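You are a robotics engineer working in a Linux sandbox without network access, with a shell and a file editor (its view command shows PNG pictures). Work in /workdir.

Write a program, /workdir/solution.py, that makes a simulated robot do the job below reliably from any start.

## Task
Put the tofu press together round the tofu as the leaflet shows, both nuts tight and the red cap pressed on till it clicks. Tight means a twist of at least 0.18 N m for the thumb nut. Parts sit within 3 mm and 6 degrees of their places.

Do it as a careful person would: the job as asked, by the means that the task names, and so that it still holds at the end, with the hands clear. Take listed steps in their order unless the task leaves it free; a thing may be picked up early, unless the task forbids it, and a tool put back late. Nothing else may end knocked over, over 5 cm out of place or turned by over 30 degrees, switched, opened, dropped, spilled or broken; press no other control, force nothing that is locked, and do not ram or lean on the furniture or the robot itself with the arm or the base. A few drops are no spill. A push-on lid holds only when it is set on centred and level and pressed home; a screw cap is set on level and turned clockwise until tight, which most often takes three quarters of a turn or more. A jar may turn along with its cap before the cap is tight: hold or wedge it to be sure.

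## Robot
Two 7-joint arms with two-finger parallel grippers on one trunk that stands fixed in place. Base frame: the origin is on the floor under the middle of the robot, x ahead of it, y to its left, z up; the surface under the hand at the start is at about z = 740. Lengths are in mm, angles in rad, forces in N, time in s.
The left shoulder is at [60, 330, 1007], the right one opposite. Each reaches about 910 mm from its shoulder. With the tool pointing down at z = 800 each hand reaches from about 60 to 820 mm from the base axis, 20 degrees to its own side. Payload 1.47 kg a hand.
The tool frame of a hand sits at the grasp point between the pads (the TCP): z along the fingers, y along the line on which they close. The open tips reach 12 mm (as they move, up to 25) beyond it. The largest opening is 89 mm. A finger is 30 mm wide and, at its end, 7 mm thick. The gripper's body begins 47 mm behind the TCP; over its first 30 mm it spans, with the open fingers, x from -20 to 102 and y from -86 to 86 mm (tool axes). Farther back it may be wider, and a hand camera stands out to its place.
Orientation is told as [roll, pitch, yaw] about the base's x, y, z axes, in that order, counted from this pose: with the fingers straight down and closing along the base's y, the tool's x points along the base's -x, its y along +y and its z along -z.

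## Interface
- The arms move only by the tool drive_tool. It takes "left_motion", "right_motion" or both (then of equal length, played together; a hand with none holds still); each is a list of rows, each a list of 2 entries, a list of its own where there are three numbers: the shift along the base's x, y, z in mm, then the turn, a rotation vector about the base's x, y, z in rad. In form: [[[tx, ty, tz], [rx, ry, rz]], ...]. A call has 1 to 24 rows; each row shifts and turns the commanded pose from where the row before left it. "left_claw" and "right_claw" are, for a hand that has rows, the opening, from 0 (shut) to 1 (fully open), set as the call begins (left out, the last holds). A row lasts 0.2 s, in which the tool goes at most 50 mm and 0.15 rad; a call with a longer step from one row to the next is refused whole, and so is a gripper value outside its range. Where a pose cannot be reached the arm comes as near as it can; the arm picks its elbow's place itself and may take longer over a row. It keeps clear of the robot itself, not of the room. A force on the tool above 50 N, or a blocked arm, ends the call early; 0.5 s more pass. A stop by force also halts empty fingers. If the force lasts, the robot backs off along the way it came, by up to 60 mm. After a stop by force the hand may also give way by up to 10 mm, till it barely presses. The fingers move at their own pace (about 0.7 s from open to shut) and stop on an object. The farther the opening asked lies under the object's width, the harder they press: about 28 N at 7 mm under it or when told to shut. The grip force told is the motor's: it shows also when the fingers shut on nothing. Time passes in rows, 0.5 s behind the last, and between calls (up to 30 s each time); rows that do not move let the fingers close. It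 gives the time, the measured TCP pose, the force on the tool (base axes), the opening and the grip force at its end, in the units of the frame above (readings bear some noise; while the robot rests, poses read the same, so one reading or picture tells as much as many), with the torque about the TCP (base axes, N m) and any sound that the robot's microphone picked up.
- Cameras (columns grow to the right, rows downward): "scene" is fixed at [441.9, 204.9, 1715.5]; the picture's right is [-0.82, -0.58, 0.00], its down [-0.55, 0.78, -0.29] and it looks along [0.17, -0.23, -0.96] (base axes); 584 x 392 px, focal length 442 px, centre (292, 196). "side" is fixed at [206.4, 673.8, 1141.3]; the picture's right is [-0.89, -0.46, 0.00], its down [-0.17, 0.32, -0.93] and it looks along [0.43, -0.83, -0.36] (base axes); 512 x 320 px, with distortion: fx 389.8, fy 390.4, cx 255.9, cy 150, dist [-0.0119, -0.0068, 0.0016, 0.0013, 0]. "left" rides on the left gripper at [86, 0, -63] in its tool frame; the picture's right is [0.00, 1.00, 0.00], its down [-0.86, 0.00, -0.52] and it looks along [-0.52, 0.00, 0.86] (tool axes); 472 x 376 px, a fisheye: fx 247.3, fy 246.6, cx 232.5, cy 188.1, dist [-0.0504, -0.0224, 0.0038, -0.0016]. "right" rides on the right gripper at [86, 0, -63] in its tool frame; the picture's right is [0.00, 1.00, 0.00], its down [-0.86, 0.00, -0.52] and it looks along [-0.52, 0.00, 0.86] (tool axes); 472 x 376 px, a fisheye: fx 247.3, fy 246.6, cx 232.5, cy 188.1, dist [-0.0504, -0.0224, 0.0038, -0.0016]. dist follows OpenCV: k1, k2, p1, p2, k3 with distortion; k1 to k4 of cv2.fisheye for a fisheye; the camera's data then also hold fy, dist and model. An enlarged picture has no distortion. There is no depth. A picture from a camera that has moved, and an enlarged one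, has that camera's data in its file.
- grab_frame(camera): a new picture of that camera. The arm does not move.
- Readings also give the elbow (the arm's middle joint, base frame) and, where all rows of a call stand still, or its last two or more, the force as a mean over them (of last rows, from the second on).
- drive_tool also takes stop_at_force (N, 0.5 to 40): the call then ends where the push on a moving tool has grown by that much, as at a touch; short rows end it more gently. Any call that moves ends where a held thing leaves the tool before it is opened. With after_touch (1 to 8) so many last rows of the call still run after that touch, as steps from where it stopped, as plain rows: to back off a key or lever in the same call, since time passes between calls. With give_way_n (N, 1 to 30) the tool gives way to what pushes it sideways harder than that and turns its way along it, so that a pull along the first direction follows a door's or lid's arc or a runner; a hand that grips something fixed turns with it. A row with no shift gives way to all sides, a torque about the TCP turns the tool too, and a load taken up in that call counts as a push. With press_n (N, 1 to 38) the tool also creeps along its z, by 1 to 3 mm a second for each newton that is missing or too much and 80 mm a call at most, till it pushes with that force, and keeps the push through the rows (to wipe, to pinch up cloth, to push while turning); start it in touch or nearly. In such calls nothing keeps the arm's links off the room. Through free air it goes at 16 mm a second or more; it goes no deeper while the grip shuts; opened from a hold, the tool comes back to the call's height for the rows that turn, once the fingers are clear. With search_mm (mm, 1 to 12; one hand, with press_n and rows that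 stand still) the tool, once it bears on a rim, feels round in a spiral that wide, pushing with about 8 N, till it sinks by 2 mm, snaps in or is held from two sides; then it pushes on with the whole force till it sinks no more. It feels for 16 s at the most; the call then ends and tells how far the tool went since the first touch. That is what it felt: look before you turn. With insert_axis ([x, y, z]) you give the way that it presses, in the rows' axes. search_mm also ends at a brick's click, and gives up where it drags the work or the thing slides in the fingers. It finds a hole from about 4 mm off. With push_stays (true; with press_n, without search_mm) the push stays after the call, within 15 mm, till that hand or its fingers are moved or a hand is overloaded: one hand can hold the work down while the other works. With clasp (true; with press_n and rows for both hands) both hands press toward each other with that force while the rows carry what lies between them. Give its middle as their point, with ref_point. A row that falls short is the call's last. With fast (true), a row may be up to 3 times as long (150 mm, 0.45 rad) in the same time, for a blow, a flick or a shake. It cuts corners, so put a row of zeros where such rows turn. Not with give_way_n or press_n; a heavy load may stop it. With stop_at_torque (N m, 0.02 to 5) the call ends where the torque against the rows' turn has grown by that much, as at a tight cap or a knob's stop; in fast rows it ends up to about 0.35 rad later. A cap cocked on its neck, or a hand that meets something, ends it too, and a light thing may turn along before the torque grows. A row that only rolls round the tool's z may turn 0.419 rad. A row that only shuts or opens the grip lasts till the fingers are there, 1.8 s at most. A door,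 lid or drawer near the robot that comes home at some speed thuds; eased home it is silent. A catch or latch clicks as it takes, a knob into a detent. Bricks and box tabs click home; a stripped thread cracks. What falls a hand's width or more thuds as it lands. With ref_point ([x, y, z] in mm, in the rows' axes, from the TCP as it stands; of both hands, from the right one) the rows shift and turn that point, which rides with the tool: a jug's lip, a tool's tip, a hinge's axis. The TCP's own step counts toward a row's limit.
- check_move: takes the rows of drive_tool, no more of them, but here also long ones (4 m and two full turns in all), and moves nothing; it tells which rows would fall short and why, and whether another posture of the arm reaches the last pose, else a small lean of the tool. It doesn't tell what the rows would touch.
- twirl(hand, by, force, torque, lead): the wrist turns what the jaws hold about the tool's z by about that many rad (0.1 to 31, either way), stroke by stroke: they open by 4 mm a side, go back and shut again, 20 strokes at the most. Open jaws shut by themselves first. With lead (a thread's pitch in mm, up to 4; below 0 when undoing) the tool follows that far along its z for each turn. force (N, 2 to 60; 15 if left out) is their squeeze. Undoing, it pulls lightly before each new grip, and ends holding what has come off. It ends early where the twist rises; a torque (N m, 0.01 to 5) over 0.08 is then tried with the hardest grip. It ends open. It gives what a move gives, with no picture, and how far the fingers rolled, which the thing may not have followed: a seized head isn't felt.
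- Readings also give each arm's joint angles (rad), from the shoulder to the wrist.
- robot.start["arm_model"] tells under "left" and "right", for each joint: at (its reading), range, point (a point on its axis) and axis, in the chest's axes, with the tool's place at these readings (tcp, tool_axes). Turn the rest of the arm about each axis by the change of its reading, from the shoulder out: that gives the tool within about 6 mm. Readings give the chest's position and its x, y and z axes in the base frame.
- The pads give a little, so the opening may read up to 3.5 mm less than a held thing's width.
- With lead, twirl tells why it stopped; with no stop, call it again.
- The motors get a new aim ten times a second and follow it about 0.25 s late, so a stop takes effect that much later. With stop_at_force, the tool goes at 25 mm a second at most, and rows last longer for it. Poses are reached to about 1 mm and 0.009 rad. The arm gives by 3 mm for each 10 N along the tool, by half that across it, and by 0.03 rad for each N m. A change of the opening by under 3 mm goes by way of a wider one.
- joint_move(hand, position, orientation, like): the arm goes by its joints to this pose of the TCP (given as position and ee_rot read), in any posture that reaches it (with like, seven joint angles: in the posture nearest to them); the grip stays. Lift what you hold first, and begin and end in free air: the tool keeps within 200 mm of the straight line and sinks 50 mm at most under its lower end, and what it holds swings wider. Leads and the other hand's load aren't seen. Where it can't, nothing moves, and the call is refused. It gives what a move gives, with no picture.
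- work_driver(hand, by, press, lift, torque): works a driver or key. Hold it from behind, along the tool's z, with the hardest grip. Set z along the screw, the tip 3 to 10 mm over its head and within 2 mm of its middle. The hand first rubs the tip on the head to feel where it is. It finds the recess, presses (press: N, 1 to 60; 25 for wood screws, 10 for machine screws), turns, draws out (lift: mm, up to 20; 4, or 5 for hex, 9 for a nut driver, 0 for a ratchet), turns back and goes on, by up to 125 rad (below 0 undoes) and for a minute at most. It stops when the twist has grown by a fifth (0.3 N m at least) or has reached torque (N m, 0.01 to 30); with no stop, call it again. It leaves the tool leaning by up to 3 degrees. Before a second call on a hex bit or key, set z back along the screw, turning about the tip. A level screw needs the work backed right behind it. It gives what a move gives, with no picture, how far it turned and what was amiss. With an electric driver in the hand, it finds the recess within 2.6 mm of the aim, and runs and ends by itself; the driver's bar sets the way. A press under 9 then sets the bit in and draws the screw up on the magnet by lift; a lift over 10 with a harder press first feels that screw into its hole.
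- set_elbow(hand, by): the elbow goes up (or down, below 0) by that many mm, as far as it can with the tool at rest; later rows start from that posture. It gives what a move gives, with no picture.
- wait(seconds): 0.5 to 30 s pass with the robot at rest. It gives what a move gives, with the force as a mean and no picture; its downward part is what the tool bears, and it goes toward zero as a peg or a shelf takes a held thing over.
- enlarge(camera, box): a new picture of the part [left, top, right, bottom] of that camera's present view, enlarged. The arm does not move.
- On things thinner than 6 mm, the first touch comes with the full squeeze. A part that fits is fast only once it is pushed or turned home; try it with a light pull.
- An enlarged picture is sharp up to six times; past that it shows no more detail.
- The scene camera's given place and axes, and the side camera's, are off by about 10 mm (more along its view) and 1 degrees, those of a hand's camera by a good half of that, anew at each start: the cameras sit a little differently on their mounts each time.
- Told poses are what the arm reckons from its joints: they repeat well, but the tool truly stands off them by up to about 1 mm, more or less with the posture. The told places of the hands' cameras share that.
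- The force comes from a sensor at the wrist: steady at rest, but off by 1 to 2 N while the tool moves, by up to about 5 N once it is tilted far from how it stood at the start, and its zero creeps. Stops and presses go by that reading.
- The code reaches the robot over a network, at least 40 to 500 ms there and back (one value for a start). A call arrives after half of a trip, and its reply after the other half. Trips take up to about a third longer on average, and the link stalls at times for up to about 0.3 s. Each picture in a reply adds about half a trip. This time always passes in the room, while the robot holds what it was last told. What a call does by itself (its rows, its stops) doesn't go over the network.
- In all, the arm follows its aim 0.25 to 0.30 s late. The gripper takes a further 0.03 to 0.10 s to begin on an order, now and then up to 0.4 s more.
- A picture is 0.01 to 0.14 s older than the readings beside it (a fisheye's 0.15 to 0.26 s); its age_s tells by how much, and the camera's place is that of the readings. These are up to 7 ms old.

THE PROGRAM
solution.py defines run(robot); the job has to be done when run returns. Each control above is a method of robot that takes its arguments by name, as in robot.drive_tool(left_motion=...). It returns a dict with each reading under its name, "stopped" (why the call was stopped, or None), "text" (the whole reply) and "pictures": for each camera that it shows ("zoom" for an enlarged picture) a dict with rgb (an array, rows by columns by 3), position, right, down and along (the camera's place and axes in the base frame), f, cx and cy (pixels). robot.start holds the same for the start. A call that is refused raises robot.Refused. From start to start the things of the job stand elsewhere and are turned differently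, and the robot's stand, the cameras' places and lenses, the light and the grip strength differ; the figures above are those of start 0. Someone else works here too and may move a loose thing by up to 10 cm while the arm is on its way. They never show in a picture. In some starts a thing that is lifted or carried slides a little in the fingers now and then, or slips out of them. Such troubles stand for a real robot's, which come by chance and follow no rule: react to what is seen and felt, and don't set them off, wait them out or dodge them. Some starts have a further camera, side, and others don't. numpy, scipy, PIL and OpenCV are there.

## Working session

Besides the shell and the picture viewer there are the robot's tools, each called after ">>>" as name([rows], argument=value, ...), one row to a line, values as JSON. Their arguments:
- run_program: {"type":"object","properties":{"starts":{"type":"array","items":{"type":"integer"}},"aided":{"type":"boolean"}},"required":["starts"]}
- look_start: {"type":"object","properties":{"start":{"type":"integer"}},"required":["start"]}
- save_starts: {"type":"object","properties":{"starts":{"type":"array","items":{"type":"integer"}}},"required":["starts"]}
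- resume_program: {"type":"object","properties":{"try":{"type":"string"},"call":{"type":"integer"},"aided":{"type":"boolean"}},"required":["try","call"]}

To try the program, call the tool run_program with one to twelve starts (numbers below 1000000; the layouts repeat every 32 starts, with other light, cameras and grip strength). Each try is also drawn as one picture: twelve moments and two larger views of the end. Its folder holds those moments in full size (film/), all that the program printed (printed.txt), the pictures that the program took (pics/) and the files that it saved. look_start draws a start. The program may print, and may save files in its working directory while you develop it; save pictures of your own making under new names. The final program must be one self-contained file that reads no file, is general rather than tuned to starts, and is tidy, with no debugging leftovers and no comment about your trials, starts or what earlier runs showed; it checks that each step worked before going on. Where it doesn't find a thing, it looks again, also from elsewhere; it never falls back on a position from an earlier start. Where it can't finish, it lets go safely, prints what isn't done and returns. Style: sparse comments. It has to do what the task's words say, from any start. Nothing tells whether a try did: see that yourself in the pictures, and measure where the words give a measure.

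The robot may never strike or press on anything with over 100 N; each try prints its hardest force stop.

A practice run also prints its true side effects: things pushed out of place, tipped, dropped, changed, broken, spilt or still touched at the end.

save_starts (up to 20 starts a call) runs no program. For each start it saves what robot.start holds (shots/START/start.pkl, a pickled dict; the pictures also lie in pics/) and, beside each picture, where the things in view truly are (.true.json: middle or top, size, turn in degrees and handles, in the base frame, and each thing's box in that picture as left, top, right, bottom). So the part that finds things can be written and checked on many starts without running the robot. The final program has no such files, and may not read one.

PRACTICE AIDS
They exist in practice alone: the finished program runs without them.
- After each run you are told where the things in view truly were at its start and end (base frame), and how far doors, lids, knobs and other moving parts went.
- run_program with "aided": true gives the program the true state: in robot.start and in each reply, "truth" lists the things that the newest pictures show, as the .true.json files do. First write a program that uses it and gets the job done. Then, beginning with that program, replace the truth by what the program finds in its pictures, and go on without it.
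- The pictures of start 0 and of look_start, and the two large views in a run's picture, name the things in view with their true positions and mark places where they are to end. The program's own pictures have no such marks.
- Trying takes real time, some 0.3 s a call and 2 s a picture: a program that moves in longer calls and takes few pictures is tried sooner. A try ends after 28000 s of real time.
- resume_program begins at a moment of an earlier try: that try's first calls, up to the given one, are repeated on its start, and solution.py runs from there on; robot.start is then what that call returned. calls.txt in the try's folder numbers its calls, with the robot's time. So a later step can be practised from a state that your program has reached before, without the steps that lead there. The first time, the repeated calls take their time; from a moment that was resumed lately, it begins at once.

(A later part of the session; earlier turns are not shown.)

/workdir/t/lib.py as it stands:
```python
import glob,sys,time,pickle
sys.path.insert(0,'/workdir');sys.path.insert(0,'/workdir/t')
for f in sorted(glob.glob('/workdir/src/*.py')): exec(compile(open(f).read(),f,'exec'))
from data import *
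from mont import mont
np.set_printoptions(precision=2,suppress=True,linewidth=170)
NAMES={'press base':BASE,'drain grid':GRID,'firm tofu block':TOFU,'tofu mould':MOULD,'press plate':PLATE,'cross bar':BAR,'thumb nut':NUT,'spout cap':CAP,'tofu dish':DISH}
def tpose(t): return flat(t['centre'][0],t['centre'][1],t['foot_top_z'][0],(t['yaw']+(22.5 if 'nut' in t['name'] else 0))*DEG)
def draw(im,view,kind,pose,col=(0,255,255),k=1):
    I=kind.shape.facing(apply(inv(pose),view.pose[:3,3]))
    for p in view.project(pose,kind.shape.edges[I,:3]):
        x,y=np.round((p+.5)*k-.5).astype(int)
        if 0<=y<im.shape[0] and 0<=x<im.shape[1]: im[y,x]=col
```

```bash
cd /workdir; cat src/f_plan.py
```

```text
# ---------------------------------------------------------------- planning

LIFT = 25.0
CRUISE = TABLE + 185


@dataclass(eq=False)
class Grasp:
    cost: float
    hold: np.ndarray    # the tool in the part's frame
    shut: np.ndarray    # the same, once the fingers have turned the part square
    width: float
    opening: float
    depth: float        # how far the fingers go in from clear over the part
    tilt: float
    square: bool        # the pads lie flat on the part
    rest: np.ndarray    # how the part is put down on the table
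    tips: bool          # whether that tips it over


def lets_go(tool, width):
    """Whether the hand can open at this pose over a table at height 0."""
    return (tool[2, 2] < -0.55 and hand_bodies(round(width + 12))[1].lowest(tool) > 12
            and all(hand_bodies(round(w))[0].lowest(tool) > 1.5 for w in (width, width + 12)))


@functools.lru_cache(None)
def grasps(kind, stance):
    """Ways to take a part, the plainest first. A leaning hand reaches farther."""
    lying = kind.resting(frame(rotvec=np.radians(stance.turn)))
    small, tumbled = kind.period < PI, stance.tip is not None
    all_round = small and abs(lying[2, 2]) > 0.5
    signs = (1, -1)[:tumbled * (1 + (kind.two_faced or stance.turn == OVER))]
    tipped = [kind.resting(frame(rotvec=sign * np.radians(stance.tip)) @ lying) for sign in signs]
    tilts, slants = np.arange(-30, 56, 5 if small else 10) * DEG, np.array([0, -1, 1, -2, 2]) * DEG
    skews = 12 * slants[:1 if tumbled else {NUT: 3, CAP: 1}.get(kind, 5)]
    styles = [(roll, skew, 7 if small else 18, 0) for roll in 7.5 * slants for skew in skews]
    styles += [(0, 0, 18, 0)] if small else [(0, 0, 7, 0), (0, 0, 7, 1)]
    found = []
    for turn in np.arange(0, 6.28, max(kind.period, PI / 8) if all_round else PI / 2):
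        posed = lying if all_round else flat(0, 0, 0, turn) @ lying
        spun = flat(0, 0, 0, turn * all_round)
        *others, box = sorted(apply(posed, kind.body.corners), key=lambda box: box[:, 2].max())
        (length, width, _), middle, top = np.ptp(box, axis=0), box.mean(0), box[:, 2].max()
        if width > 70:
            continue
        ledge = max([0] + [other[:, 2].max() for other in others if other[:, 2].max() < stance.grip])
        slides = np.linspace(-1, 1, 5) * min(kind.slide, length / 2)
        for slide, tilt, (roll, skew, spare, shallow) in itertools.product(slides, tilts, styles):
            rise, end, sin, cos = abs(math.sin(roll)), tip(width), math.sin(tilt), math.cos(tilt)
            opening = min(width + spare + (9 if small else 32) * abs(skew) + (top - stance.grip) * rise, WIDEST)
            low = max(stance.grip, shallow * (top - 7),
                      ledge + 1.5 + (opening / 2 + 7) * rise - (end - tip(opening)) * cos)
            back = end * sin if tumbled else math.copysign(max(0, end * abs(sin) - 16 * cos + 2), tilt)
            hand = frame(rotvec=(roll, 0, 0)) @ tool_pose((-back, 0, (low - top) / 2 + end * cos + 16 * abs(sin)),
                                                          PI, (0, -tilt, 0))
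            hold, shut = (inv(posed) @ flat(middle[0] + slide, middle[1], (top + low) / 2, s) @ hand for s in (skew, 0))
            aside, _, ahead = apply(inv(shut), kind.body.centre) * (small and (tumbled or slide != 0))
            if low + width / 2 * rise > top - 3 or abs(aside) > 11 or ahead > end + 1:
                continue
            rest = next((pose for pose in tipped if lets_go(pose @ shut, width)), lying)
            cost = (max(abs(tilt), tilt_of(rest @ shut @ DOWN)) + (3 - 2.5 * tumbled) * abs(roll) + 4 * abs(skew)
                    + abs(slide) / 80 + (18 - spare) / 50 + 0.4 * shallow + max(0, ahead - end + 3) / 15
                    + 1.5 * (tumbled and rest is lying))
            found.append(Grasp(cost, spun @ hold, spun @ shut, width, opening, (top - low + 7) / cos, tilt,
                               roll == skew == 0, rest @ inv(spun), rest is not lying))
    return sorted(found, key=lambda grasp: grasp.cost)


class Planner:
    def __init__(self, table):
        self.table = table

    def strain(self, arm, pose, width, part, lift=LIFT):
        """How awkward a pose is; infinite if it is out of reach or too tight."""
        room = self.table.room(arm, pose, width, part) if pose[2, 2] < -0.5 and arm.reaches(pose, lift) else 0
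        return math.inf if room < 8 else max(0, 20 - room) / 20 + max(0, 15 - arm.slack(pose)) / 100

    def picks(self, part, to_seat):
        """(arm, grasp, seat) for taking a part, the best first; the seat is turned to suit the grasp."""
        kind, options, best = part.kind, [], math.inf
        stance, steepest = kind.stance(part.pose)[0], {NUT: 0.0, CAP: 0.4}.get(kind, 0.6)
        for grasp, arm in itertools.product(grasps(kind, stance), self.table.arms):
            if grasp.cost > best + 0.4:
                break
            if to_seat and (stance.tip or not grasp.square or abs(grasp.tilt) > steepest):
                continue
            pick = part.pose @ grasp.hold
            cost = grasp.cost + self.strain(arm, pick, grasp.opening, part)
            if (cost == math.inf or kind.body.gap(hand_bodies(round(grasp.opening))[1], grasp.hold) < 6
                    or self.table.room(arm, pick @ frame((0, 0, -grasp.depth)), grasp.opening, part) < 8):
                continue
            cost += 0.06 * abs(arm.winding(pick) - arm.winding(arm.pose)) + norm((pick - arm.pose)[:2, 3]) / 1500
            for turn in np.arange(0, 6.28, max(kind.period, PI / 4)) if to_seat else [0]:
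                seat, extra = part.seat @ flat(0, 0, 0, turn), 0
                if to_seat:
                    place = self.table.base.pose @ seat @ grasp.hold
                    extra = self.strain(arm, raised(place, 6), grasp.width + 12, part, part.entry + 18)
                    extra += 0.05 * abs(arm.winding(place) - arm.winding(pick))
                    if kind is NUT and abs(arm.winding(place) - 3.05 - 2.25 * arm.side) > 0.4:
                        continue
                if extra < math.inf:
                    options.append((cost + extra, arm, grasp, seat if to_seat else None))
                    best = min(best, cost + extra)
        return [option[1:] for option in sorted(options, key=lambda option: option[0])]

    def free_places(self, arm, rest, avoid):
        """Tool poses that lay the held part on a free spot of the table, handy for both arms."""
        body, tips = arm.load.kind.body, arm.grasp.tips
        tool = arm.load.kind.resting(rest) @ inv(arm.held)
        tool = raised(tool, max(0, 1.6 - min(hand_bodies(round(arm.width + more))[0].lowest(tool) for more in (0, 12))))
        here, home = arm.pose[:2, 3], self.table.base.pose[:2, 3]
        yaw = swing_and_yaw(arm.pose)[1] - swing_and_yaw(tool)[1]

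        def detour(spot):
            handy = min(other.slack(other.upright((*spot, TABLE + 60), PI)) for other in self.table.arms)
            return norm(spot - here) + 0.5 * norm(spot - home) + 500 * (handy < 20)

        spots = sorted(np.mgrid[340 + 64 * tips:661:32, -320:321:32].reshape(2, -1).T, key=detour)
        for margin, place, turn in itertools.product((40, 22), spots, sorted(np.arange(-6, 6) * PI / 6, key=abs)):
            goal = flat(*place, TABLE, yaw + turn) @ tool
            pose = goal @ arm.held
            gap = min([self.table.gap(body, pose)] + [BASE.body.gap(body, inv(base) @ pose) for base in avoid])
            if gap > margin * (1 + 0.6 * tips) and self.strain(arm, goal, arm.width + 12, arm.load) < 0.2 + 0.4 * tips:
                yield goal

    def outlook(self, arm, place, winding):
        """A free pose from which the hand's camera sees a place."""
        pose = arm.drawn_in(arm.upright((*place[:2], TABLE + 200), winding) @ frame((40, 0, 0)))
        while self.table.room(arm, pose, arm.width) < 20 or norm((pose[:3, 3] - arm.shoulder)[:2]) < 200:
            pose = arm.drawn_in(shifted(pose, (math.copysign(10, 450 - pose[0, 3]), 0, 4)))
        return pose

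    def low_course(self, arm, goal):
        """The course from which a load would fall least far: round what stands between rather than over it."""
        cell = 4
        skyline, outline = self.table.skyline(cell, 16), apply(arm.held, arm.load.kind.body.points)

        def risk(course):
            cells = np.rint([(apply(pose, outline)[:, :2] + (0, 1000)) / cell for pose in course]).astype(int)
            heights = skyline[cells[..., 0], cells[..., 1]].max(1)
            steps = norm(np.diff(cells, axis=0), axis=2).mean(1)
            return (12 + np.maximum(heights[:-1], heights[1:])) @ steps + 10 * heights.max()

        def sideways(pose):
            return unit(np.cross(UP, (pose - arm.pose)[:3, 3]))

        def allowed(pose):
            off_walls = abs(pose[1, 3]) < 420 and abs(apply(pose, outline)[:, 1]).max() < 500
            return off_walls and pose[0, 3] > 340 and arm.reaches(pose)

        detours = [[arm.drawn_in(shifted(pose, swerve * sideways(goal))) for pose in (arm.pose, goal)]
                   for swerve in range(-280, 281, 20)]
        for heading in yaw_of(self.table.base.pose) + np.arange(8) * PI / 4:
            gate = shifted(goal, apply(flat(0, 0, 0, heading), (130, 0, 0)))
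            straight = arm.course(gate)
            detours += [(shifted(straight[len(straight) // 2], swerve * sideways(gate)), gate)
                        for swerve in (0, -70, 70, -140, 140)]
        return min([arm.course(goal)] + [arm.course(via) + arm.course(gate, via)[1:] + arm.course(goal, gate)[1:]
                                         for via, gate in detours if allowed(via) and allowed(gate)], key=risk)

    def way(self, arm, goal):
        """Poses that lead to the goal clear of all that stands between. A load stays as low as it can."""
        course = self.low_course(arm, goal) if arm.load else arm.course(goal)
        lowest = min(arm.pose[2, 3], goal[2, 3])
        if not arm.load and len(course) > 3:
            lowest = max(lowest, CRUISE)

        def at(pose, z):
            return arm.drawn_in(raised(pose, z - pose[2, 3]))

        def free(pose):
            if arm.load:
                body = arm.load.kind.body
                if (body.lowest(pose @ arm.held) < TABLE + 14
                        or any(self.table.gap(body, pose @ held) < 14 for held in arm.droops())):
                    return False
            return self.table.room(arm, pose, arm.width) > 20

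        levels = np.arange(lowest, TABLE + 340, 10)
        heights = [next((z for z in levels if free(at(pose, z))), TABLE + 340) for pose in course[:-1]]
        heights = np.array([max(arm.pose[2, 3], heights[0]), *heights[1:], goal[2, 3]])
        heights = np.minimum(np.maximum.accumulate(heights), np.maximum.accumulate(heights[::-1])[::-1])
        heights = [heights[max(i - 1, 0):i + 2].max() for i in range(len(course))]
        return ([at(arm.pose, z) for z in np.arange(arm.pose[2, 3] + 40, heights[0], 40)]
                + [at(pose, z) for pose, z in zip(course, heights)]
                + [at(goal, z) for z in np.arange(goal[2, 3] + 40, heights[-1], 40)[::-1]] + [goal])

    def workable(self, base, spare=0.0):
        """Whether an upright hand gets over each stud, and the base is well on the table."""
        return apply(base, BASE.body.points)[:, 0].min() > 300 and all(
            max(arm.slack(arm.upright(apply(base, (*post, STUD_TOP + 55)), PI)) for arm in self.table.arms) > spare
            for post in POSTS)

    def pulls(self, wedged):
        """(parts in the way, post, shift, poses passed) for drawing the base within reach and off a wedged part."""
        base, options = self.table.base, []
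        around = self.table.standing(base, *self.table.on_base())

        def gap(pose, thing):
            return BASE.body.gap(thing.kind.body, inv(pose) @ thing.pose)

        for post, heading in itertools.product(POSTS, np.arange(0, 6.28, PI / 12)):
            step, trailing, passed = 10 * np.array([math.cos(heading), math.sin(heading), 0]), base.pose, []
            for count in range(1, 26):
                # The base moves somewhere between going straight and trailing freely behind its post.
                held = apply(trailing, (*post, 0))
                lever = held - trailing[:3, 3]
                trailing = shifted(turned(trailing, np.cross(lever, step) / (lever @ lever + 90 ** 2), held), step)
                passed += [shifted(base.pose, count * step), trailing]
                if all(self.workable(pose, 8) and (not wedged or gap(pose, wedged) > 35) for pose in passed[-2:]):
                    in_way = [thing for thing in around
                              if min(gap(pose, thing) for pose in passed) < min(18, gap(base.pose, thing) - 3)]
                    if all(thing in self.table.parts and thing is not wedged for thing in in_way):
                        cost = 10 * count + 200 * len(in_way) + 150 * differ(BASE, base.pose, trailing)[1]
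                        options.append((cost, in_way, post, count * step, passed))
                    break
        return [option[1:] for option in sorted(options, key=lambda option: option[0])]

    def post_holds(self, post, shift):
        """(arm, tool pose) for taking a post of the base under its thread."""
        base = self.table.base
        for tilt, arm, winding in itertools.product(np.arange(0, 51, 10) * DEG, self.table.arms,
                                                    PI + np.array([0, 0.4, -0.4, 0.8, -0.8, 1.6, -1.6])):
            point = apply(base.pose, (*post, 100))
            pose = arm.upright(point, winding) @ frame(rotvec=(0, tilt, 0)) @ frame((0, 0, -14))
            if (BASE.body.gap(hand_bodies(36)[1], inv(base.pose) @ pose) > 8
                    and self.strain(arm, pose, 36, base, 50) < 0.3 and arm.reaches(shifted(pose, shift), 50)
                    and self.table.room(arm, shifted(pose, shift), 36, base, *self.table.on_base()) > 14):
                yield arm, pose
```

```bash
cd /workdir; cat src/g_job.py
```

```text
# ---------------------------------------------------------------- the job

ATTEMPTS = 10
PROBES = [(0, 0, 0)] * 2 + [apply(flat(0, 0, 0, turn * DEG), (radius, 0, 0)) for radius, turns in (
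    (0.8, (0, 180, 90, 270)), (1.4, (45, 225, 135, 315)), (1.8, (0, 180, 90, 270))) for turn in turns]


class Job:
    def __init__(self, robot):
        self.robot = robot
        self.table = Table(robot)
        self.planner = Planner(self.table)
        self.arms, self.base, self.parts = self.table.arms, self.table.base, self.table.parts
        self.shaken = False     # something may have fallen on what is already put together

    def travel(self, arm, goal):
        arm.sweep(self.planner.way(arm, goal))
        if norm((goal - arm.pose)[:3, 3]) > 3:
            arm.settle(goal, 0)

    def park(self, arm):
        place = arm.shoulder + (240, 70 * arm.side, 0)
        goal = arm.upright(place, np.clip(arm.joints[6] + PI, 1, 5.2))
        if arm.wrist_flipped():
            arm.rise(max(0, place[2] - arm.pose[2, 3]))
            arm.untwist(goal)
        if norm(place - arm.pose[:3, 3]) > 10:
            arm.sweep(self.planner.way(arm, goal))
        if abs(arm.joints[2]) > PI / 2:
            arm.untwist(goal)

    def use(self, arm):
        self.park(self.arms[arm is self.arms[0]])
        if not arm.camera.calibrated:
            self.calibrate(arm)
        return arm

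    def nearer_arm(self, place):
        return self.use(self.arms[bool(place[1] < 0)])

    def views_round(self, arm, place, count=4, radius=None):
        """Pictures of a place from all round; with a radius, close ones."""
        if arm.width < 80:
            arm.grip(WIDEST)
        for winding in np.linspace(0.8, 5.4, count)[::1 if arm.joints[6] < 0 else -1]:
            self.travel(arm, self.planner.outlook(arm, place, winding))
            yield self.table.look(arm.camera, radius and arm.camera.fisheye_box(place, radius))

    def calibrate(self, arm):
        """Looks at the base from all round, to learn how the hand's camera sits."""
        sightings, base = [], self.base.pose
        for view in self.views_round(arm, base[:3, 3], 5):
            for guess in self.table.candidates(view, self.base)[:1] + [base]:
                pose = self.table.identify(view, self.base, guess, LOOSE)
                if pose is not None:
                    sightings.append((view, pose))
                    base = flat(*pose[:2, 3], TABLE, yaw_of(pose))
                    break
        arm.camera.correction, base = fit_camera(sightings)
        arm.camera.calibrated = True
        self.table.put(self.base, base)

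    def overviews(self):
        for arm, (x, y) in itertools.product(self.arms, ((360, 340), (600, 380), (640, 110), (380, 110))):
            self.park(self.arms[arm is self.arms[0]])
            self.travel(arm, arm.drawn_in(arm.upright((x, y * arm.side, TABLE + 230), 0.5)))
            yield self.table.look(arm.camera)

    def signs_of(self, part):
        """Places where a missing part may be."""
        yield from self.table.patches(self.table.look(self.table.scene), part)
        if part.lost_at is not None:
            yield part.lost_at
        for view in self.overviews():
            yield from self.table.patches(view, part)[:1]

    def inspect(self, part, place):
        arm, kind = self.nearer_arm(place), part.kind
        middle = gather(self.table.without_lookalikes(self.views_round(arm, place), part), kind, place)
        return middle is not None and self.table.make_out(
            self.views_round(self.nearer_arm(middle), middle, radius=1.3 * kind.body.radius + 20), part, middle)

    def search(self, thing):
        """Finds a thing: from afar with the arms out of the way, then with the hands' cameras."""
        for arm in self.arms:
            self.park(arm)
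        if thing in self.table.survey():
            return
        if thing is self.base:
            found = any(self.table.find([view], thing) for view in self.overviews())
        else:
            found = any(self.inspect(thing, place) for place in self.signs_of(thing))
        if not found:
            thing.lost_at = None
            raise Setback(f"the {thing.kind.name} is not to be seen")

    def see_base(self, *views):
        if not self.table.find(views, self.base):
            raise Setback("the base is no longer where it was")

    def choose(self, part, to_seat):
        for direct in (True, False)[not to_seat:]:
            for arm, grasp, seat in self.planner.picks(part, direct)[:12]:
                self.use(arm)
                poses = [part.pose @ grasp.hold] + ([self.base.pose @ seat @ grasp.hold] if direct else [])
                if arm.can_pass(*(p for pose in poses for p in (arm.drawn_in(raised(pose, 100)), pose))):
                    return arm, grasp, seat
        raise Setback(f"no hand gets at the {part.kind.name}")

    def approach(self, part, to_seat):
        """Brings open fingers to just over a part, by sight. Gives arm, grasp and seat."""
        kind, looked = part.kind, False
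        for _ in range(8):
            arm, grasp, seat = self.choose(part, to_seat)
            near = part.pose @ grasp.hold @ frame((0, 0, -grasp.depth))
            hover = arm.drawn_in(raised(near, 55))
            arrived = looked and norm((hover - arm.pose)[:2, 3]) < 25 and norm(turn_of(inv(hover) @ arm.pose)) < 0.25
            if not arrived:
                self.travel(arm, hover)
            if abs(arm.width - grasp.opening) > 1.5:
                arm.grip(grasp.opening)
            if arrived:
                arm.settle(near, 1)
            before, view = part.pose, self.table.look(arm.camera)
            looked = self.table.find([view], part)
            if kind is CAP and abs(before[2, 2]) > 0.99:
                part.pose = shifted(before, (part.pose - before)[:3, 3])
            change = inv(before) @ part.pose
            if arrived and looked and norm(change[:3, 3]) < 3 and norm(turn_of(change)) < 0.08:
                return arm, grasp, seat
            if not arrived and not looked:
                part.lose()
                raise Setback(f"the {kind.name} is no longer where it was")
            for other in self.table.neighbours(part, 60):
                if not other.mounted:
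                    self.table.follow([view], other, 0.85)
        part.lose()
        raise Setback(f"the {kind.name} does not stay put")

    def seize(self, part, to_seat):
        """Shuts the fingers on a part. Gives the arm, and the seat if the grasp serves for putting it there."""
        kind = part.kind
        arm, grasp, seat = self.approach(part, to_seat)
        pick = part.pose @ grasp.hold
        if arm.feel((pick - arm.pose)[:3, 3], 4, step=3)["stopped"] and arm.pose[2, 3] > pick[2, 3] + 3:
            part.lose()
            raise Setback(f"the fingers met something beside the {kind.name}")
        for extra in np.arange(0, 2.5, 0.35):
            arm.grip(grasp.width - kind.squeeze - extra)
            if arm.squeeze > 2.6 or kind is not TOFU:
                break
        if arm.squeeze < 2 or arm.width > grasp.width + 8:
            part.lose()
            arm.grip(grasp.opening)
            raise Setback(f"the fingers did not shut on the {kind.name}")
        arm.load, arm.grasp, arm.held = part, grasp, inv(arm.pose) @ pick @ inv(grasp.shut)
        arm.held[1, 3] = inv(grasp.shut)[1, 3]
        return arm, seat

    def take(self, part, to_seat):
        arm, seat = self.seize(part, to_seat)
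        if arm.feel(LIFT * UP, 8, step=4.5)["stopped"]:
            arm.release().lose()
            raise Setback(f"the {part.kind.name} does not come up")
        self.see_load(arm, *[PINCHED] * (part.kind.period < PI))
        self.table.survey()
        return arm, seat

    def see_load(self, arm, *doubts):
        """Measures how the part lies in the fingers. Gives the picture."""
        kind, views = arm.load.kind, [self.table.look(arm.camera)]
        if kind is BAR:
            views.append(self.table.look(arm.camera, arm.camera.fisheye_box(apply(arm.pose, (85, 0, 12)), 26)))
        best, held, skew = 0, arm.held, turn_of(arm.grasp.shut @ inv(arm.grasp.hold))
        guesses = [arm.pose @ held @ turned(np.eye(4), k * skew, apply(inv(held), PADS))
                   for k in np.linspace(0, 1, 1 + int(norm(skew) / 0.1))]
        for doubt in (*doubts, GRIPPED, FALLEN):
            share, pose = fit(views, kind.shape, guesses, doubt, arm.pose, [(BASE.shape, self.base.pose)])
            if share > best + 0.07:
                best, arm.held = share, inv(arm.pose) @ pose
            if best > 0.88:
                break
        if best < 0.62:
            arm.held = held
            raise Setback(f"the {kind.name} has shifted in the fingers")
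        return views[0]

    def let_go(self, arm):
        arm.release()
        arm.grip(arm.width + 12)
        if arm.grasp.tips or not arm.grasp.square:
            arm.feel(-arm.pose[:3, 2] * (arm.grasp.depth + 10), 8, step=4.5)
        arm.rise(65)

    def lay_down(self, arm, avoid=()):
        part = arm.load
        goals = (goal for rest in (arm.grasp.rest, DOWN @ arm.held)
                 for goal in itertools.islice(self.planner.free_places(arm, rest, avoid), 20))
        goal = next((goal for goal in goals if arm.can_pass(raised(goal, LIFT), goal)), None)
        if goal is None:
            raise Setback(f"there is no free place for the {part.kind.name}")
        self.travel(arm, raised(goal, 18))
        arm.feel(-24 * UP, 2.5, step=2)
        self.let_go(arm)
        part.pose = self.table.settled(part, raised(part.pose, TABLE - part.kind.body.lowest(part.pose)))
        if arm.grasp.tips or not part.lies_plainly():
            part.lose()
        if arm.wrist_flipped():
            self.park(arm)

    def move_aside(self, part, avoid=()):
        self.lay_down(self.take(part, False)[0], avoid)
        if part.pose is None:
            self.search(part)

    def draw_base(self, wedged=None):
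        """Draws the base by a post, to within reach and off a wedged part."""
        for in_way, post, shift, passed in self.planner.pulls(wedged):
            if not any(self.planner.post_holds(post, shift)):
                continue
            for part in in_way:
                self.move_aside(part, passed)
            for arm, pose in self.planner.post_holds(post, shift):
                if self.use(arm).can_pass(raised(pose, 50), pose, shifted(pose, shift)):
                    return self.pull_post(arm, inv(self.base.pose) @ pose, shift)
        raise Setback("the base cannot be drawn to a better place")

    def pull_post(self, arm, hold, shift):
        start = self.base.pose
        self.travel(arm, arm.drawn_in(raised(start @ hold, 70)))
        arm.grip(36)
        self.see_base(self.table.look(arm.camera))
        if differ(BASE, start, self.base.pose)[0] > 10:
            raise Setback("the base is no longer where it was")
        arm.settle(raised(self.base.pose @ hold, 50), 1)
        if arm.feel(-50 * UP, 5, step=5)["stopped"]:
            raise Setback("the fingers met something beside the post")
        arm.grip(7)
        if abs(arm.width - 14) > 3:
            raise Setback("the fingers did not shut on the post")
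        arm.feel(shift, 25, step=5)
        self.table.put(self.base, shifted(self.base.pose, (arm.pose - self.base.pose @ hold)[:3, 3] * (1, 1, 0)))
        swung = [turned(self.base.pose, turn * UP, apply(arm.pose, PADS)) for turn in np.arange(-7, 8) * 0.1]
        arm.grip(36)
        arm.rise(80)
        view = self.table.look(arm.camera)
        self.table.put(self.base, fit([view], BASE.shape, swung)[1])
        self.see_base(view)

    def make_room(self, part):
        """Moves away whatever keeps the fingers from a part."""
        for other in self.table.neighbours(part, 30):
            if other is self.base and part not in self.table.on_base():
                self.draw_base(part)
            elif other in self.parts and not other.mounted and self.planner.picks(other, False):
                self.move_aside(other)
            else:
                continue
            part.lose()
            return self.search(part)
        raise Setback(f"no hand gets at the {part.kind.name}")

    def aim(self, arm, seat):
        """Measures base and held part in one picture. Gives the tool's pose with the part on its seat."""
        for attempt in range(4):
            goal = flat(*self.base.pose[:3, 3], yaw_of(self.base.pose)) @ seat @ inv(arm.held)
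            over = raised(goal, arm.load.entry + 23)
            if attempt and norm((over - arm.pose)[:3, 3]) < 8:
                return goal
            if arm.slack(over) < -8 or self.table.room(arm, raised(goal, 6), arm.width) < 4:
                break
            self.travel(arm, over)
            near_end = arm.camera.fisheye_box((*apply(arm.pose, (110, 0, 0))[:2], TABLE + 30), 80)
            self.see_base(self.see_load(arm, STEADY), self.table.look(arm.camera, near_end))
        raise Setback(f"the {arm.load.kind.name} cannot be put in as it is held")

    def insert(self, arm, seat):
        """Lowers the held part onto its seat; a cap or a nut only as far as it goes by itself."""
        part = arm.load
        near_enough = {CAP: 9.5, NUT: 9.5, GRID: 2}.get(part.kind, 4.5)
        for offset in PROBES:
            goal = self.aim(arm, seat @ frame(offset))
            arm.settle(raised(goal, part.entry + 4), 3 if part.kind in (GRID, BAR, NUT) else 1)
            for force in (3, 8, 8):
                arm.feel((goal[2, 3] - 4 - arm.pose[2, 3]) * UP, force, step=1.5)
                short = arm.pose[2, 3] - goal[2, 3]
                if short < near_enough:
                    return
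                if part.kind not in (GRID, BAR) or short > part.entry - 1:
                    break
            arm.rise(part.entry + 23 - short)
        raise Setback(f"the {part.kind.name} does not go down onto its seat")

    def press_home(self, arm):
        """Pushes the held cap on till it clicks. If the fingers slide along it instead, they press on its top."""
        cap, arm.clicked = arm.load, False
        arm.grip(0)
        arm.feel(-23 * UP, 16)
        self.let_go(arm)
        if not arm.clicked and self.sits([self.table.look(arm.camera)], cap):
            arm.grip(0)
            lowest = apply(arm.pose, (np.clip(-100 * arm.pose[2, 0], -13, 13), 0, tip(0)))
            arm.settle(shifted(arm.pose, apply(cap.pose, (0, 0, 27)) - lowest), 1)
            arm.feel(-34 * UP, 25, step=1.5)
            arm.rise(45)
            arm.grip(36)
        if not arm.clicked:
            cap.lose()
            raise Setback("the cap did not click")
        cap.fast = True

    def screw_down(self, arm):
        """Runs the held nut down its stud, stroke by stroke, and tightens it."""
        def off_centre():
            return arm.pose[:3, :3] @ arm.held[:3, 3] * (1, 1, 0)

        arm.spin(min(arm.stroke(), PI), PITCH, stop_at_torque=0.15, ref_point=off_centre().tolist())
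        nut = arm.release()
        for stroke in range(14):
            arm.grip(NUT_WIDTH + 11)
            if stroke == 0:
                arm.drive([(off_centre(), (0, 0, 0))])
            arm.spin(-(arm.stroke(-1) // NUT.period) * NUT.period)
            arm.grip(NUT_WIDTH - 3)
            if not arm.holds():
                break
            if arm.spin(arm.stroke(), PITCH, stop_at_torque=0.15) and self.tighten(arm):
                nut.fast = True
                arm.grip(NUT_WIDTH + 12)
                arm.rise(65)
                arm.spin(min(0, arm.stroke()))
                return
        nut.lose()
        raise Setback("the nut does not get tight")

    def tighten(self, arm):
        """Turns with the hardest grip till the twist is well over the mark or the jaws begin to give."""
        arm.grip(0)
        flats, twists = arm.width, []
        while arm.stroke() > -0.3 and len(twists) < 30:
            arm.spin(0.06)
            twists.append(arm.twist)
            flats, twist = min(flats, arm.width), np.mean(twists[-5:])
            if len(twists) > 6 and twist > 0.4 or arm.width > flats + 0.9:
                return twist > 0.2
            if len(twists) > 8 and twist < 0.06:
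                break
        return False

    def sits(self, views, part):
        """Whether the pictures show a part in its place."""
        seat = self.base.pose @ part.seat
        turns = np.arange(3) * NUT.period / 3 if part.kind is NUT else [0]
        share, part.pose = self.table.measure(views, part, [seat @ flat(0, 0, 0, turn) for turn in turns])
        return share > 0.55 and self.table.on_seat(part)

    def look_over(self, arm, part):
        """Makes sure from all round that a part sits in its place."""
        views = list(self.views_round(arm, self.base.pose[:3, 3]))
        self.see_base(*views)
        if not self.sits(views, part):
            part.lose()
            raise Setback(f"the {part.kind.name} does not sit in its place")

    def verify(self, arm, part):
        views = [self.table.look(arm.camera)]
        if not (self.table.follow(views, self.base, 0.65) and self.sits(views, part)):
            self.look_over(arm, part)
        part.mounted = True

    def check_stack(self):
        """Looks whether the uppermost of the loosely stacked parts is still in its place."""
        for part in [part for part in self.parts if part.mounted and not part.fast][-1:]:
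            self.look_over(self.nearer_arm(self.base.pose[:3, 3]), part)
        self.shaken = False

    def get_bearings(self):
        self.search(self.base)
        self.park(self.nearer_arm(self.base.pose[:3, 3]))
        self.table.align_scene()

    def fetch(self, part):
        """Takes a part in a grasp that serves for its seat; frees, rights or shifts it first where need be."""
        for _ in range(7):
            if not self.planner.picks(part, False):
                self.make_room(part)
            elif self.shaken and not part.lies_plainly():
                self.move_aside(part)
            else:
                if self.shaken:
                    self.check_stack()
                if not self.planner.workable(self.base.pose):
                    self.draw_base()
                self.table.pair_nuts()
                arm, seat = self.take(part, True)
                if seat is not None:
                    return arm, seat
                self.lay_down(arm)
                if part.pose is None:
                    self.search(part)
        raise Setback(f"no hand can bring the {part.kind.name} to its place")

    def mount(self, part):
        if not self.table.on_seat(part):
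            part.fast = False
            for other in self.table.on_base()[::-1]:
                if other is not part and not other.mounted:
                    self.move_aside(other)
            arm, seat = self.fetch(part)
            self.insert(arm, seat)
        elif part.kind in (CAP, NUT) and not part.fast:
            arm, _ = self.seize(part, True)
            arm.feel(-3 * UP, 3)
        else:
            part.mounted = True
            return
        {CAP: self.press_home, NUT: self.screw_down}.get(part.kind, self.let_go)(arm)
        self.verify(arm, part)

    def clear_hands(self):
        for arm in sorted(self.arms, key=lambda arm: arm.pose[2, 3]):
            if arm.load and arm.feel(20 * UP, 8, step=4.5)["stopped"]:
                arm.release().lose()
            if arm.load:
                self.table.survey()
                self.lay_down(arm)
            elif arm.squeeze > 1:
                arm.grip(arm.width + 10)
            self.park(arm)

    def assemble(self):
        setbacks, tidy = collections.Counter(), False
        while todo := [part for part in self.parts if not part.mounted]:
            try:
                if not tidy:
                    self.clear_hands()
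                if not self.table.scene.calibrated:
                    self.get_bearings()
                self.table.survey()
                for part in todo:
                    if part.pose is None and (part is todo[0] or part.lost_at is not None):
                        self.search(part)
                self.mount(todo[0])
                tidy = True
            except (Setback, self.robot.Refused) as setback:
                print(f"Setback: {setback}.")
                tidy, self.shaken = False, True
                setbacks[todo[0]] += 1
                if setbacks[todo[0]] == ATTEMPTS:
                    return

    def withdraw(self):
        for _ in range(3):
            with contextlib.suppress(Setback, self.robot.Refused):
                return self.clear_hands()


def run(robot):
    job = Job(robot)
    job.assemble()
    job.withdraw()
    left = [part.kind.name for part in job.parts if not part.mounted]
    print("Not in place: " + ", ".join(left) + "." if left else "The press is put together.")
```

```bash
cd /workdir; cat t/state.py; cat t/show.py; cat t/debug.py | head -150; grep -v '   \. ' runs/030_start141/trace.txt | head -90
```

```text
exec(open('/workdir/t/show.py').read().split("if __name__")[0])
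class R0:
    class Refused(Exception):pass
def job_at(run,i):
    v,D=getview(run,i);R=R0();n=int(run.split('.')[1]);R.start=load(n if n in STARTS else 0);J=Job(R);T=J.table
    for t,(n,p,m) in zip((T.leaflet,T.base,T.dish,*T.parts),D['things']): t.pose,t.mounted=p,m
    for a,(p,w,n,h) in zip(T.arms,D['arms']): a.pose,a.width=p,w;a.joints[6]=a.winding(p)-PI
    return J,v,D
exec(open('/workdir/t/lib.py').read())
KINDS={k.name:k for k in (*NAMES.values(),LEAFLET)}
def getview(run,i):
    d=pickle.load(open(glob.glob(f"/workdir/runs/{int(str(run).split(chr(46))[0]):03d}_start{(str(run).split(chr(46))+[chr(42)])[1]}"+f'/v{int(i):03d}.pkl')[0],'rb'))
    class C: correction=d['corr'];wood=d['wood'];mount=d['mount'] if 'mount' in d else told_pose(d['pic'])
    v=View(d['pic'],C);v.clear=np.unpackbits(d['clear'])[:v.clear.size].reshape(v.clear.shape);return v,d
if __name__=='__main__':
    ims=[]
    for a in sys.argv[2:]:
        r,i=a.split(':') if ':' in a else (sys.argv[1],a)
        v,d=getview(r,i);im=d['pic']['rgb'].copy();held=[a[2] for a in d['arms']]
        for n,p,m in d['things']:
            if p is not None and n not in held: draw(im,v,KINDS[n],p)
        for p,w,n,h in d['arms']:
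            if n: draw(im,v,KINDS[n],p@h,(255,0,255))
        im[cv2.morphologyEx(v.clear,cv2.MORPH_GRADIENT,np.ones((2,2)))>0]=(60,60,255);ims.append(im)
    mont(ims,'/workdir/t/a.png',min(len(ims),3))


# ======== debug appendix
import pickle, time, traceback
np.set_printoptions(precision=2, suppress=True, linewidth=170)
_N = {'press base': BASE, 'drain grid': GRID, 'firm tofu block': TOFU, 'tofu mould': MOULD, 'press plate': PLATE, 'cross bar': BAR, 'thumb nut': NUT, 'spout cap': CAP, 'tofu dish': DISH}
class _D: t = 0; n = 0; truth = []; job = None; log = None; pics = 0; last = {}; t0 = time.time(); quiet = False
def _p(*a):
    _D.log.write(f"[{_D.n} {_D.t:.0f}s] " + ' '.join(str(x) for x in a) + '\n'); _D.log.flush()
class _Robot:
    def __init__(s, r): s.r = r; s.start = r.start; s.Refused = r.Refused
    def __getattr__(s, name):
        def call(**k):
            try: r = getattr(s.r, name)(**k)
            except s.r.Refused as e: _p('REFUSED', name, e); raise
            finally: _D.n += 1
            _D.t = r.get('time_s', _D.t)
            if name == 'enlarge':
                _D.truth = r.get('truth') or []; _D.pic = r['pictures']['zoom']
            elif name == 'check_move':
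                if any('fall short' in x for x in r): _p('check', r['text'][:260].replace('\n', ' '))
            else:
                h = k.get('hand') or ('left' if 'left_motion' in k else 'right')
                o = {a: round(b * (WIDEST if 'claw' in a else 1), 1) for a, b in k.items() if 'motion' not in a and isinstance(b, (int, float))}
                extra = [l[:170] for l in r['text'].split('\n') if l and not l.startswith(('left_', 'right_', 'chest', 'time_s', 'stopped')) and 'joints allow' not in l]
                rows = np.array(k.get(h + '_motion', np.zeros((1, 2, 3))))
                _p('  .', h[0], len(rows) if name == 'drive_tool' else name, rows[:, 0].sum(0).round(1), o or '', r[h + '_position'], 'F', r[h + '_wrist_force'], 'M', r[h + '_moment'][2], 'w', r[h + '_width'], r[h + '_grasp_force'], 'j7', r[h + '_joint angles'][6], 'el', np.array(r[h + '_joint angles'][:6]), (r['stopped'] or '')[:45], *extra)
            return r
        return call
def _wrap(cls, name, before=None, after=None):
    f = getattr(cls, name)
    def g(*a, **k):
        if before: before(*a, **k)
        r = f(*a, **k)
        if after: after(r, *a, **k)
        return r
    setattr(cls, name, g)
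def _looked(v, table, cam, box=None):
    _D.pics += 1
    pickle.dump(dict(pic=_D.pic, cam=cam.name, corr=cam.correction, mount=cam.mount, wood=cam.wood, clear=np.packbits(v.clear), truth=_D.truth, n=_D.n,
                     arms=[(a.pose, a.width, a.load and a.load.kind.name, a.held) for a in table.arms], cams=[(c.correction, c.calibrated, c.wood) for c in (table.scene, *(a.camera for a in table.arms))],
                     things=[(t.kind.name, t.pose, t.mounted) for t in (table.leaflet, table.base, table.dish, *table.parts)]), open(f'v{_D.pics:03d}.pkl', 'wb'))
    _p('look', cam.name, f'v{_D.pics:03d}')
    for t in _D.truth:
        key = t['name']; c = np.array(t['centre']); old = _D.last.setdefault(key, [])
        if all(norm(c - o) > 3 for o in old[-(2 if 'nut' in key else 1):]):
            if len(old) > ('nut' in key): _p('   moved', key, c, t['yaw'], t['tilt'])
            if 'nut' in key and len(old) >= 2:
                keep = [o for o in old[-2:] if any(u['name'] == key and norm(o - u['centre']) < 3 for u in _D.truth)]
                old += keep[:1] or old[-2:-1]
            old.append(c)
_wrap(Table, 'look', after=_looked)
def _err(kind, p):
    c = apply(p, (0, 0, kind.body.corners[..., 2].max() / 2))
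    ts = [t for t in _D.truth if _N.get(t['name']) is kind]
    if not ts: return ''
    t = min(ts, key=lambda t: norm(t['centre'] - c))
    return f"err {(c - t['centre']).round(1)} {wrap(yaw_of(p) - (t['yaw'] + 22.5 * (kind is NUT)) * DEG, kind.period) / DEG:.1f} tilt {tilt_of(p) / DEG:.0f}/{t['tilt']}"
_fit = fit
def fit(views, shape, guesses, *a, **k):
    q, p = _fit(views, shape, guesses, *a, **k)
    kind = next(x for x in (*_N.values(), LEAFLET) if x.shape is shape)
    if q > 0: _p('   fit', kind.name, f'{q:.2f}', p[:3, 3].round(1), f'{yaw_of(p) / DEG:.1f}', (p[:2, 2] / DEG).round(1), 'd', (p - guesses[0])[:3, 3].round(1), _err(kind, p))
    return q, p
_gather = gather
def gather(views, kind, near):
    m = _gather(views, kind, near); _p('GATHER', kind.name, f'v{_D.pics:03d}', np.round(near).tolist(), None if m is None else m.round(1).tolist(), '' if m is None else _err(kind, frame(m - kind.body.centre))); return m
_wrap(Table, 'make_out', after=lambda r, s, v, part, m: _p('MADE_OUT', part.kind.name, f'v{_D.pics:03d}', m.round(1).tolist(), r and (part.kind.stance(part.pose)[0].turn, part.pose[:3, 3].round(1), _err(part.kind, part.pose))))
for _m in ('calibrate', 'search', 'inspect', 'take', 'lay_down', 'draw_base', 'make_room', 'move_aside', 'check_stack', 'insert', 'screw_down', 'tighten', 'verify', 'mount', 'clear_hands'):
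    _wrap(Job, _m, before=lambda s, *a, _m=_m, **k: _p('==' if _m == 'mount' else '--', _m, *[x.kind.name if isinstance(x, Thing) else x.name for x in a if isinstance(x, (Thing, Arm))], f'real {time.time() - _D.t0:.0f} cpu {time.process_time():.0f}'))
_wrap(Job, 'choose', after=lambda r, *a: _p('chose', r[0].name, f'tilt {r[1].tilt / DEG:.0f} cost {r[1].cost:.2f} open {r[1].opening:.0f}', 'tips' if r[1].tips else 'relay' if r[2] is None else ''))
_wrap(Setback, '__init__', before=lambda s, m: _p('!! SETBACK', m))
_run = run
def run(robot):
    _D.log = open('trace.txt', 'w')
    try: _run(_Robot(robot))
    except Exception: print(traceback.format_exc())
    print(f'calls {_D.n} pictures {_D.pics} sim {_D.t:.0f} real {time.time() - _D.t0:.0f} cpu {time.process_time():.0f}')
[0 0s] -- clear_hands real 0 cpu 1
[10 14s] -- search base real 13 cpu 1
[11 14s] look scene v001
[11 14s]    fit leaflet 0.75 [ 878.2 -174.3  740. ] 1.8 [-50.6  -1.6] d [ 6.3 -0.6  0. ] 
[12 14s] look scene v002
[12 14s]    fit base 0.93 [ 694.1 -124.2  737.3] -82.0 [0.5 0.4] d [ 0.6 -4.7 -2.7] err [-12.3 -11.8  -2.2] -0.0 tilt 1/0
[12 14s]    fit base 0.93 [ 694.  -124.3  737.4] -82.0 [0.6 0.4] d [-0.  -0.   0.1] err [-12.3 -11.8  -2.1] -0.0 tilt 1/0
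[12 14s]    fit base 0.56 [ 694.  -124.4  737.7] 98.0 [0.5 0.6] d [-0.1 -0.1  0.3] err [-12.4 -11.7  -1.8] 180.0 tilt 1/0
[12 14s] -- calibrate right real 20 cpu 3
[16 24s] look right v003
[16 24s]    fit base 0.63 [ 705.  -110.6  752.3] 97.3 [-0.4 -0.3] d [-2.9 -1.6 12.3] err [-2.5  1.  12.8] 179.3 tilt 1/0
[16 24s]    fit base 0.63 [ 705.  -110.6  752.3] 97.3 [-0.5 -0.4] d [-0. -0.  0.] err [-2.6  0.9 12.8] 179.3 tilt 1/0
[16 24s]    fit base 0.90 [ 704.9 -110.7  752.4] -82.7 [-0.5 -0.5] d [-0.  -0.1  0.1] err [-2.7  0.7 12.8] -0.7 tilt 1/0
[18 29s] look right v004
[18 29s]    fit base 0.53 [ 706.2 -109.   751.9] 97.3 [-0.2  0.2] d [-6.6  7.5 11.9] err [-1.   3.2 12.4] 179.3 tilt 0/0
[18 29s]    fit base 0.54 [ 706.2 -109.   751.9] 97.3 [-0.3  0.2] d [0. 0. 0.] err [-1.2  3.2 12.4] 179.3 tilt 0/0
[18 29s]    fit base 0.91 [ 706.2 -109.   752. ] -82.7 [-0.4  0.1] d [ 0.  -0.   0.1] err [-1.3  3.1 12.5] -0.7 tilt 0/0
[20 34s] look right v005
[20 34s]    fit base 0.70 [ 703.6 -107.9  745.2] -82.7 [0.6 0.6] d [-0.4  4.4  5.2] err [-2.7  4.8  5.7] -0.7 tilt 1/0
[20 34s]    fit base 0.95 [ 708.3 -110.1  751.4] -82.7 [-0.   0.5] d [ 4.6 -2.2  6.3] err [ 1.3  2.4 11.9] -0.7 tilt 0/0
[20 34s]    fit base 0.57 [ 704.6 -112.7  746.3] 97.4 [-0.6  0.8] d [ 0.9 -4.8  1.1] err [-3.1  0.2  6.8] 179.4 tilt 1/0
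[23 40s] look right v006
[23 40s]    fit base 0.95 [ 708.5 -112.1  751.4] -82.7 [0.3 0.2] d [ 3.3 -4.4 11.4] err [ 1.8  0.1 11.9] -0.7 tilt 0/0
[27 46s] look right v007
[27 46s]    fit base 0.88 [ 706.5 -113.   751.9] -82.7 [ 0.4 -0.3] d [-0.2 -1.8 11.9] err [-0.1 -1.4 12.4] -0.7 tilt 0/0
[27 46s]    fit base 0.89 [ 706.4 -113.   751.9] -82.7 [ 0.4 -0.3] d [-0. -0.  0.] err [-0.1 -1.4 12.4] -0.7 tilt 1/0
[27 46s]    fit base 0.56 [ 706.4 -112.2  751.9] 97.3 [0.7 0.1] d [-0.   0.8  0. ] err [ 0.3 -0.1 12.4] 179.3 tilt 1/0
[31 54s] look scene v008
[32 54s] look scene v009
[32 54s]    fit base 0.93 [ 694.  -124.2  737.3] -82.0 [0.6 0.4] d [ 0.5 -4.4 -2.7] err [-12.3 -11.8  -2.2] -0.0 tilt 1/0
[33 54s] look scene v010
[33 54s]    fit leaflet 0.71 [ 891.9 -162.7  740. ] 1.1 [-50.6  -1. ] d [ 7.3 -0.4  0. ] 
[33 54s]    fit dish 0.72 [744.4 159.5 740. ] 89.3 [-0.  0.] d [-2.3  2.  -0. ] 
[34 54s] look scene v011
[34 54s]    fit cap 1.00 [ 768.3 -299.4  739.8] -4.4 [0.  0.1] d [-1.4 -1.4 -0.2] err [-1.7 -0.4 -0.2] -2.2 tilt 0/0
[35 54s] look scene v012
[35 54s]    fit grid 0.45 [501.2 -28.2 704.7] 98.1 [-0.   0.3] d [  2.9  14.  -35.3] err [ -24.8 -238.2  -35.3] 81.1 tilt 0/0
[36 54s] look scene v013
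[36 54s]    fit grid 0.99 [526.3 211.6 739.5] 16.8 [-0.2  0.1] d [ 1.1 -3.1 -0.5] err [ 0.3  1.7 -0.5] -0.2 tilt 0/0
[37 54s] look scene v014
[37 54s]    fit tofu 1.00 [566.7  98.  743.8] 108.3 [0.1 0.2] d [-0.3 -5.4  3.8] err [-0.3 -0.9  3.8] -0.7 tilt 0/0
[38 54s] look scene v015
[38 54s]    fit mould 0.87 [ 717.  -543.3  725.6] 156.2 [-0.4 -0.9] d [  4.5   1.2 -14.4] err [  2.8  -0.8 -14.4] 0.2 tilt 1/0
[39 54s] look scene v016
[39 54s]    fit plate 0.89 [499.4 -41.  739. ] 98.1 [-0.2 -0.3] d [ 1.7 -0.8 -1. ] err [-0.6  2.  -1. ] 0.1 tilt 0/0
[40 54s] look scene v017
[40 54s]    fit bar 0.99 [ 837.6 -100.8  739.9] 87.6 [-0.1 -0.1] d [-2.2 -2.2 -0.1] err [-0.5  0.2 -0.1] -0.4 tilt 0/0
[41 54s] look scene v018
[41 54s]    fit nut 0.99 [ 454.5 -300.5  743.3] 23.5 [0.2 0.1] d [-0.6 -0.1  3.3] err [-2.5  0.5  3.3] 0.0 tilt 0/0
[42 54s] look scene v019
[42 54s]    fit nut 0.94 [658.2 267.6 740.6] 7.4 [-0.  0.] d [-0.5 -1.4  0.6] err [0.2 0.6 0.6] -0.1 tilt 0/0
[42 54s] == mount cap real 110 cpu 16
[42 54s] -- draw_base real 131 cpu 20
[42 54s] -- calibrate left real 135 cpu 21
[47 73s] look left v020
[47 73s]    fit base 0.59 [ 709.6 -106.2  742. ] 97.8 [-0.4 -0.4] d [ 1.8 -1.2  2. ] err [2.2 5.3 2.5] 179.8 tilt 1/0
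[47 73s]    fit base 0.65 [ 720.8 -104.8  742.4] 97.9 [-0.2 -1. ] d [11.2  1.4  0.5] err [13.6  6.1  2.9] 179.9 tilt 1/0
[47 73s]    fit base 0.91 [ 709.6 -106.2  742. ] -82.2 [-0.6 -0.5] d [-0.1 -0.   0. ] err [1.8 5.3 2.5] -0.2 tilt 1/0
[49 78s] look left v021
[49 78s]    fit base 0.54 [ 704.1 -107.5  740.8] 97.7 [ 0.2 -0.6] d [-0.7  0.5  0.8] err [-2.7  3.8  1.3] 179.7 tilt 1/0
[49 78s]    fit base 0.55 [ 704.1 -107.6  740.9] 97.8 [ 0.3 -0.7] d [ 0.  -0.1  0. ] err [-2.6  3.6  1.4] 179.8 tilt 1/0
[49 78s]    fit base 0.90 [ 704.1 -107.5  740.7] -82.3 [-0.  -0.8] d [ 0.  -0.  -0.1] err [-2.9  3.5  1.2] -0.3 tilt 1/0
[51 84s] look left v022
[51 84s]    fit base 0.47 [ 695.5 -113.9  740.1] -87.1 [ 0.5 -0. ] d [ 2.5 -8.6  0.1] err [-10.9  -2.    0.6] -5.1 tilt 1/0
[51 84s]    fit base 0.91 [ 702.7 -113.1  740.4] -82.2 [0.7 0.1] d [7.2 0.8 0.3] err [-3.4 -1.   0.9] -0.2 tilt 1/0
[51 84s]    fit base 0.51 [ 708.4 -120.4  757.5] 97.7 [ 1.  -0.1] d [12.9 -6.5 17.4] err [ 2.5 -8.5 18. ] 179.7 tilt 1/0
[53 88s] look left v023
[53 88s]    fit base 0.95 [ 707.  -116.2  741.3] -82.3 [0.3 0.6] d [ 2.  -2.1  1.3] err [ 0.4 -3.5  1.8] -0.3 tilt 1/0
[56 93s] look left v024
[56 93s]    fit base 0.83 [ 711.7 -113.2  743. ] -82.3 [-0.3  0.5] d [ 2.2 -1.3  3. ] err [ 4.3 -0.6  3.5] -0.3 tilt 1/0
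[56 93s]    fit base 0.84 [ 711.7 -113.2  743. ] -82.3 [-0.4  0.5] d [ 0. -0. -0.] err [ 4.3 -0.5  3.5] -0.3 tilt 1/0
[56 93s]    fit base 0.56 [ 711.7 -113.3  743. ] 97.8 [-0.5  0.4] d [ 0.1 -0.1 -0. ] err [ 4.1 -0.7  3.5] 179.8 tilt 1/0
[62 104s] look left v025
[62 104s]    fit base 0.92 [ 708.  -111.3  740.1] -82.0 [-0.  0.] d [ 0.2 -0.7  0.1] err [1.  0.7 0.6] 0.0 tilt 0/0
[70 118s] look left v026
[70 118s]    moved press base [ 696. -126.  807.] -78.0 0
[70 118s]    fit base 0.92 [ 696.6 -125.4  740. ] -77.6 [0. 0.] d [ 64.7 -17.2  -0.1] err [0.6 0.6 0.5] 0.4 tilt 0/0
[70 118s]    fit base 0.92 [ 696.6 -125.4  740. ] -77.6 [0. 0.] d [-0.  0. -0.] err [0.6 0.6 0.5] 0.4 tilt 0/0
[70 118s] -- take cap real 259 cpu 35
[74 139s] chose right tilt 0 cost 0.00 open 38 
[79 147s] look right v027
[79 147s]    fit cap 0.89 [ 769.1 -298.1  740. ] -4.9 [-0. -0.] d [ 0.8  1.3 -0. ] err [-0.9  0.9 -0. ] -2.7 tilt 0/0
[80 147s] chose right tilt 0 cost 0.00 open 38 
[83 160s] look right v028
[83 160s]    fit cap 1.00 [ 768.6 -298.9  739.8] -4.6 [-0. -0.] d [-0.5 -0.7 -0.1] err [-1.4  0.1 -0.2] -2.3 tilt 0/0
[87 166s] look right v029
[87 166s]    moved spout cap [ 768. -299.  775.] -170.0 0
[87 166s]    fit cap 1.00 [ 767.9 -298.7  765.9] -4.4 [ 0. -0.] d [-0.   0.   0.6] err [-0.1  0.3  0.9] 2.5 tilt 0/0
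[88 166s] look scene v030
[88 166s] -- insert right real 404 cpu 55
```

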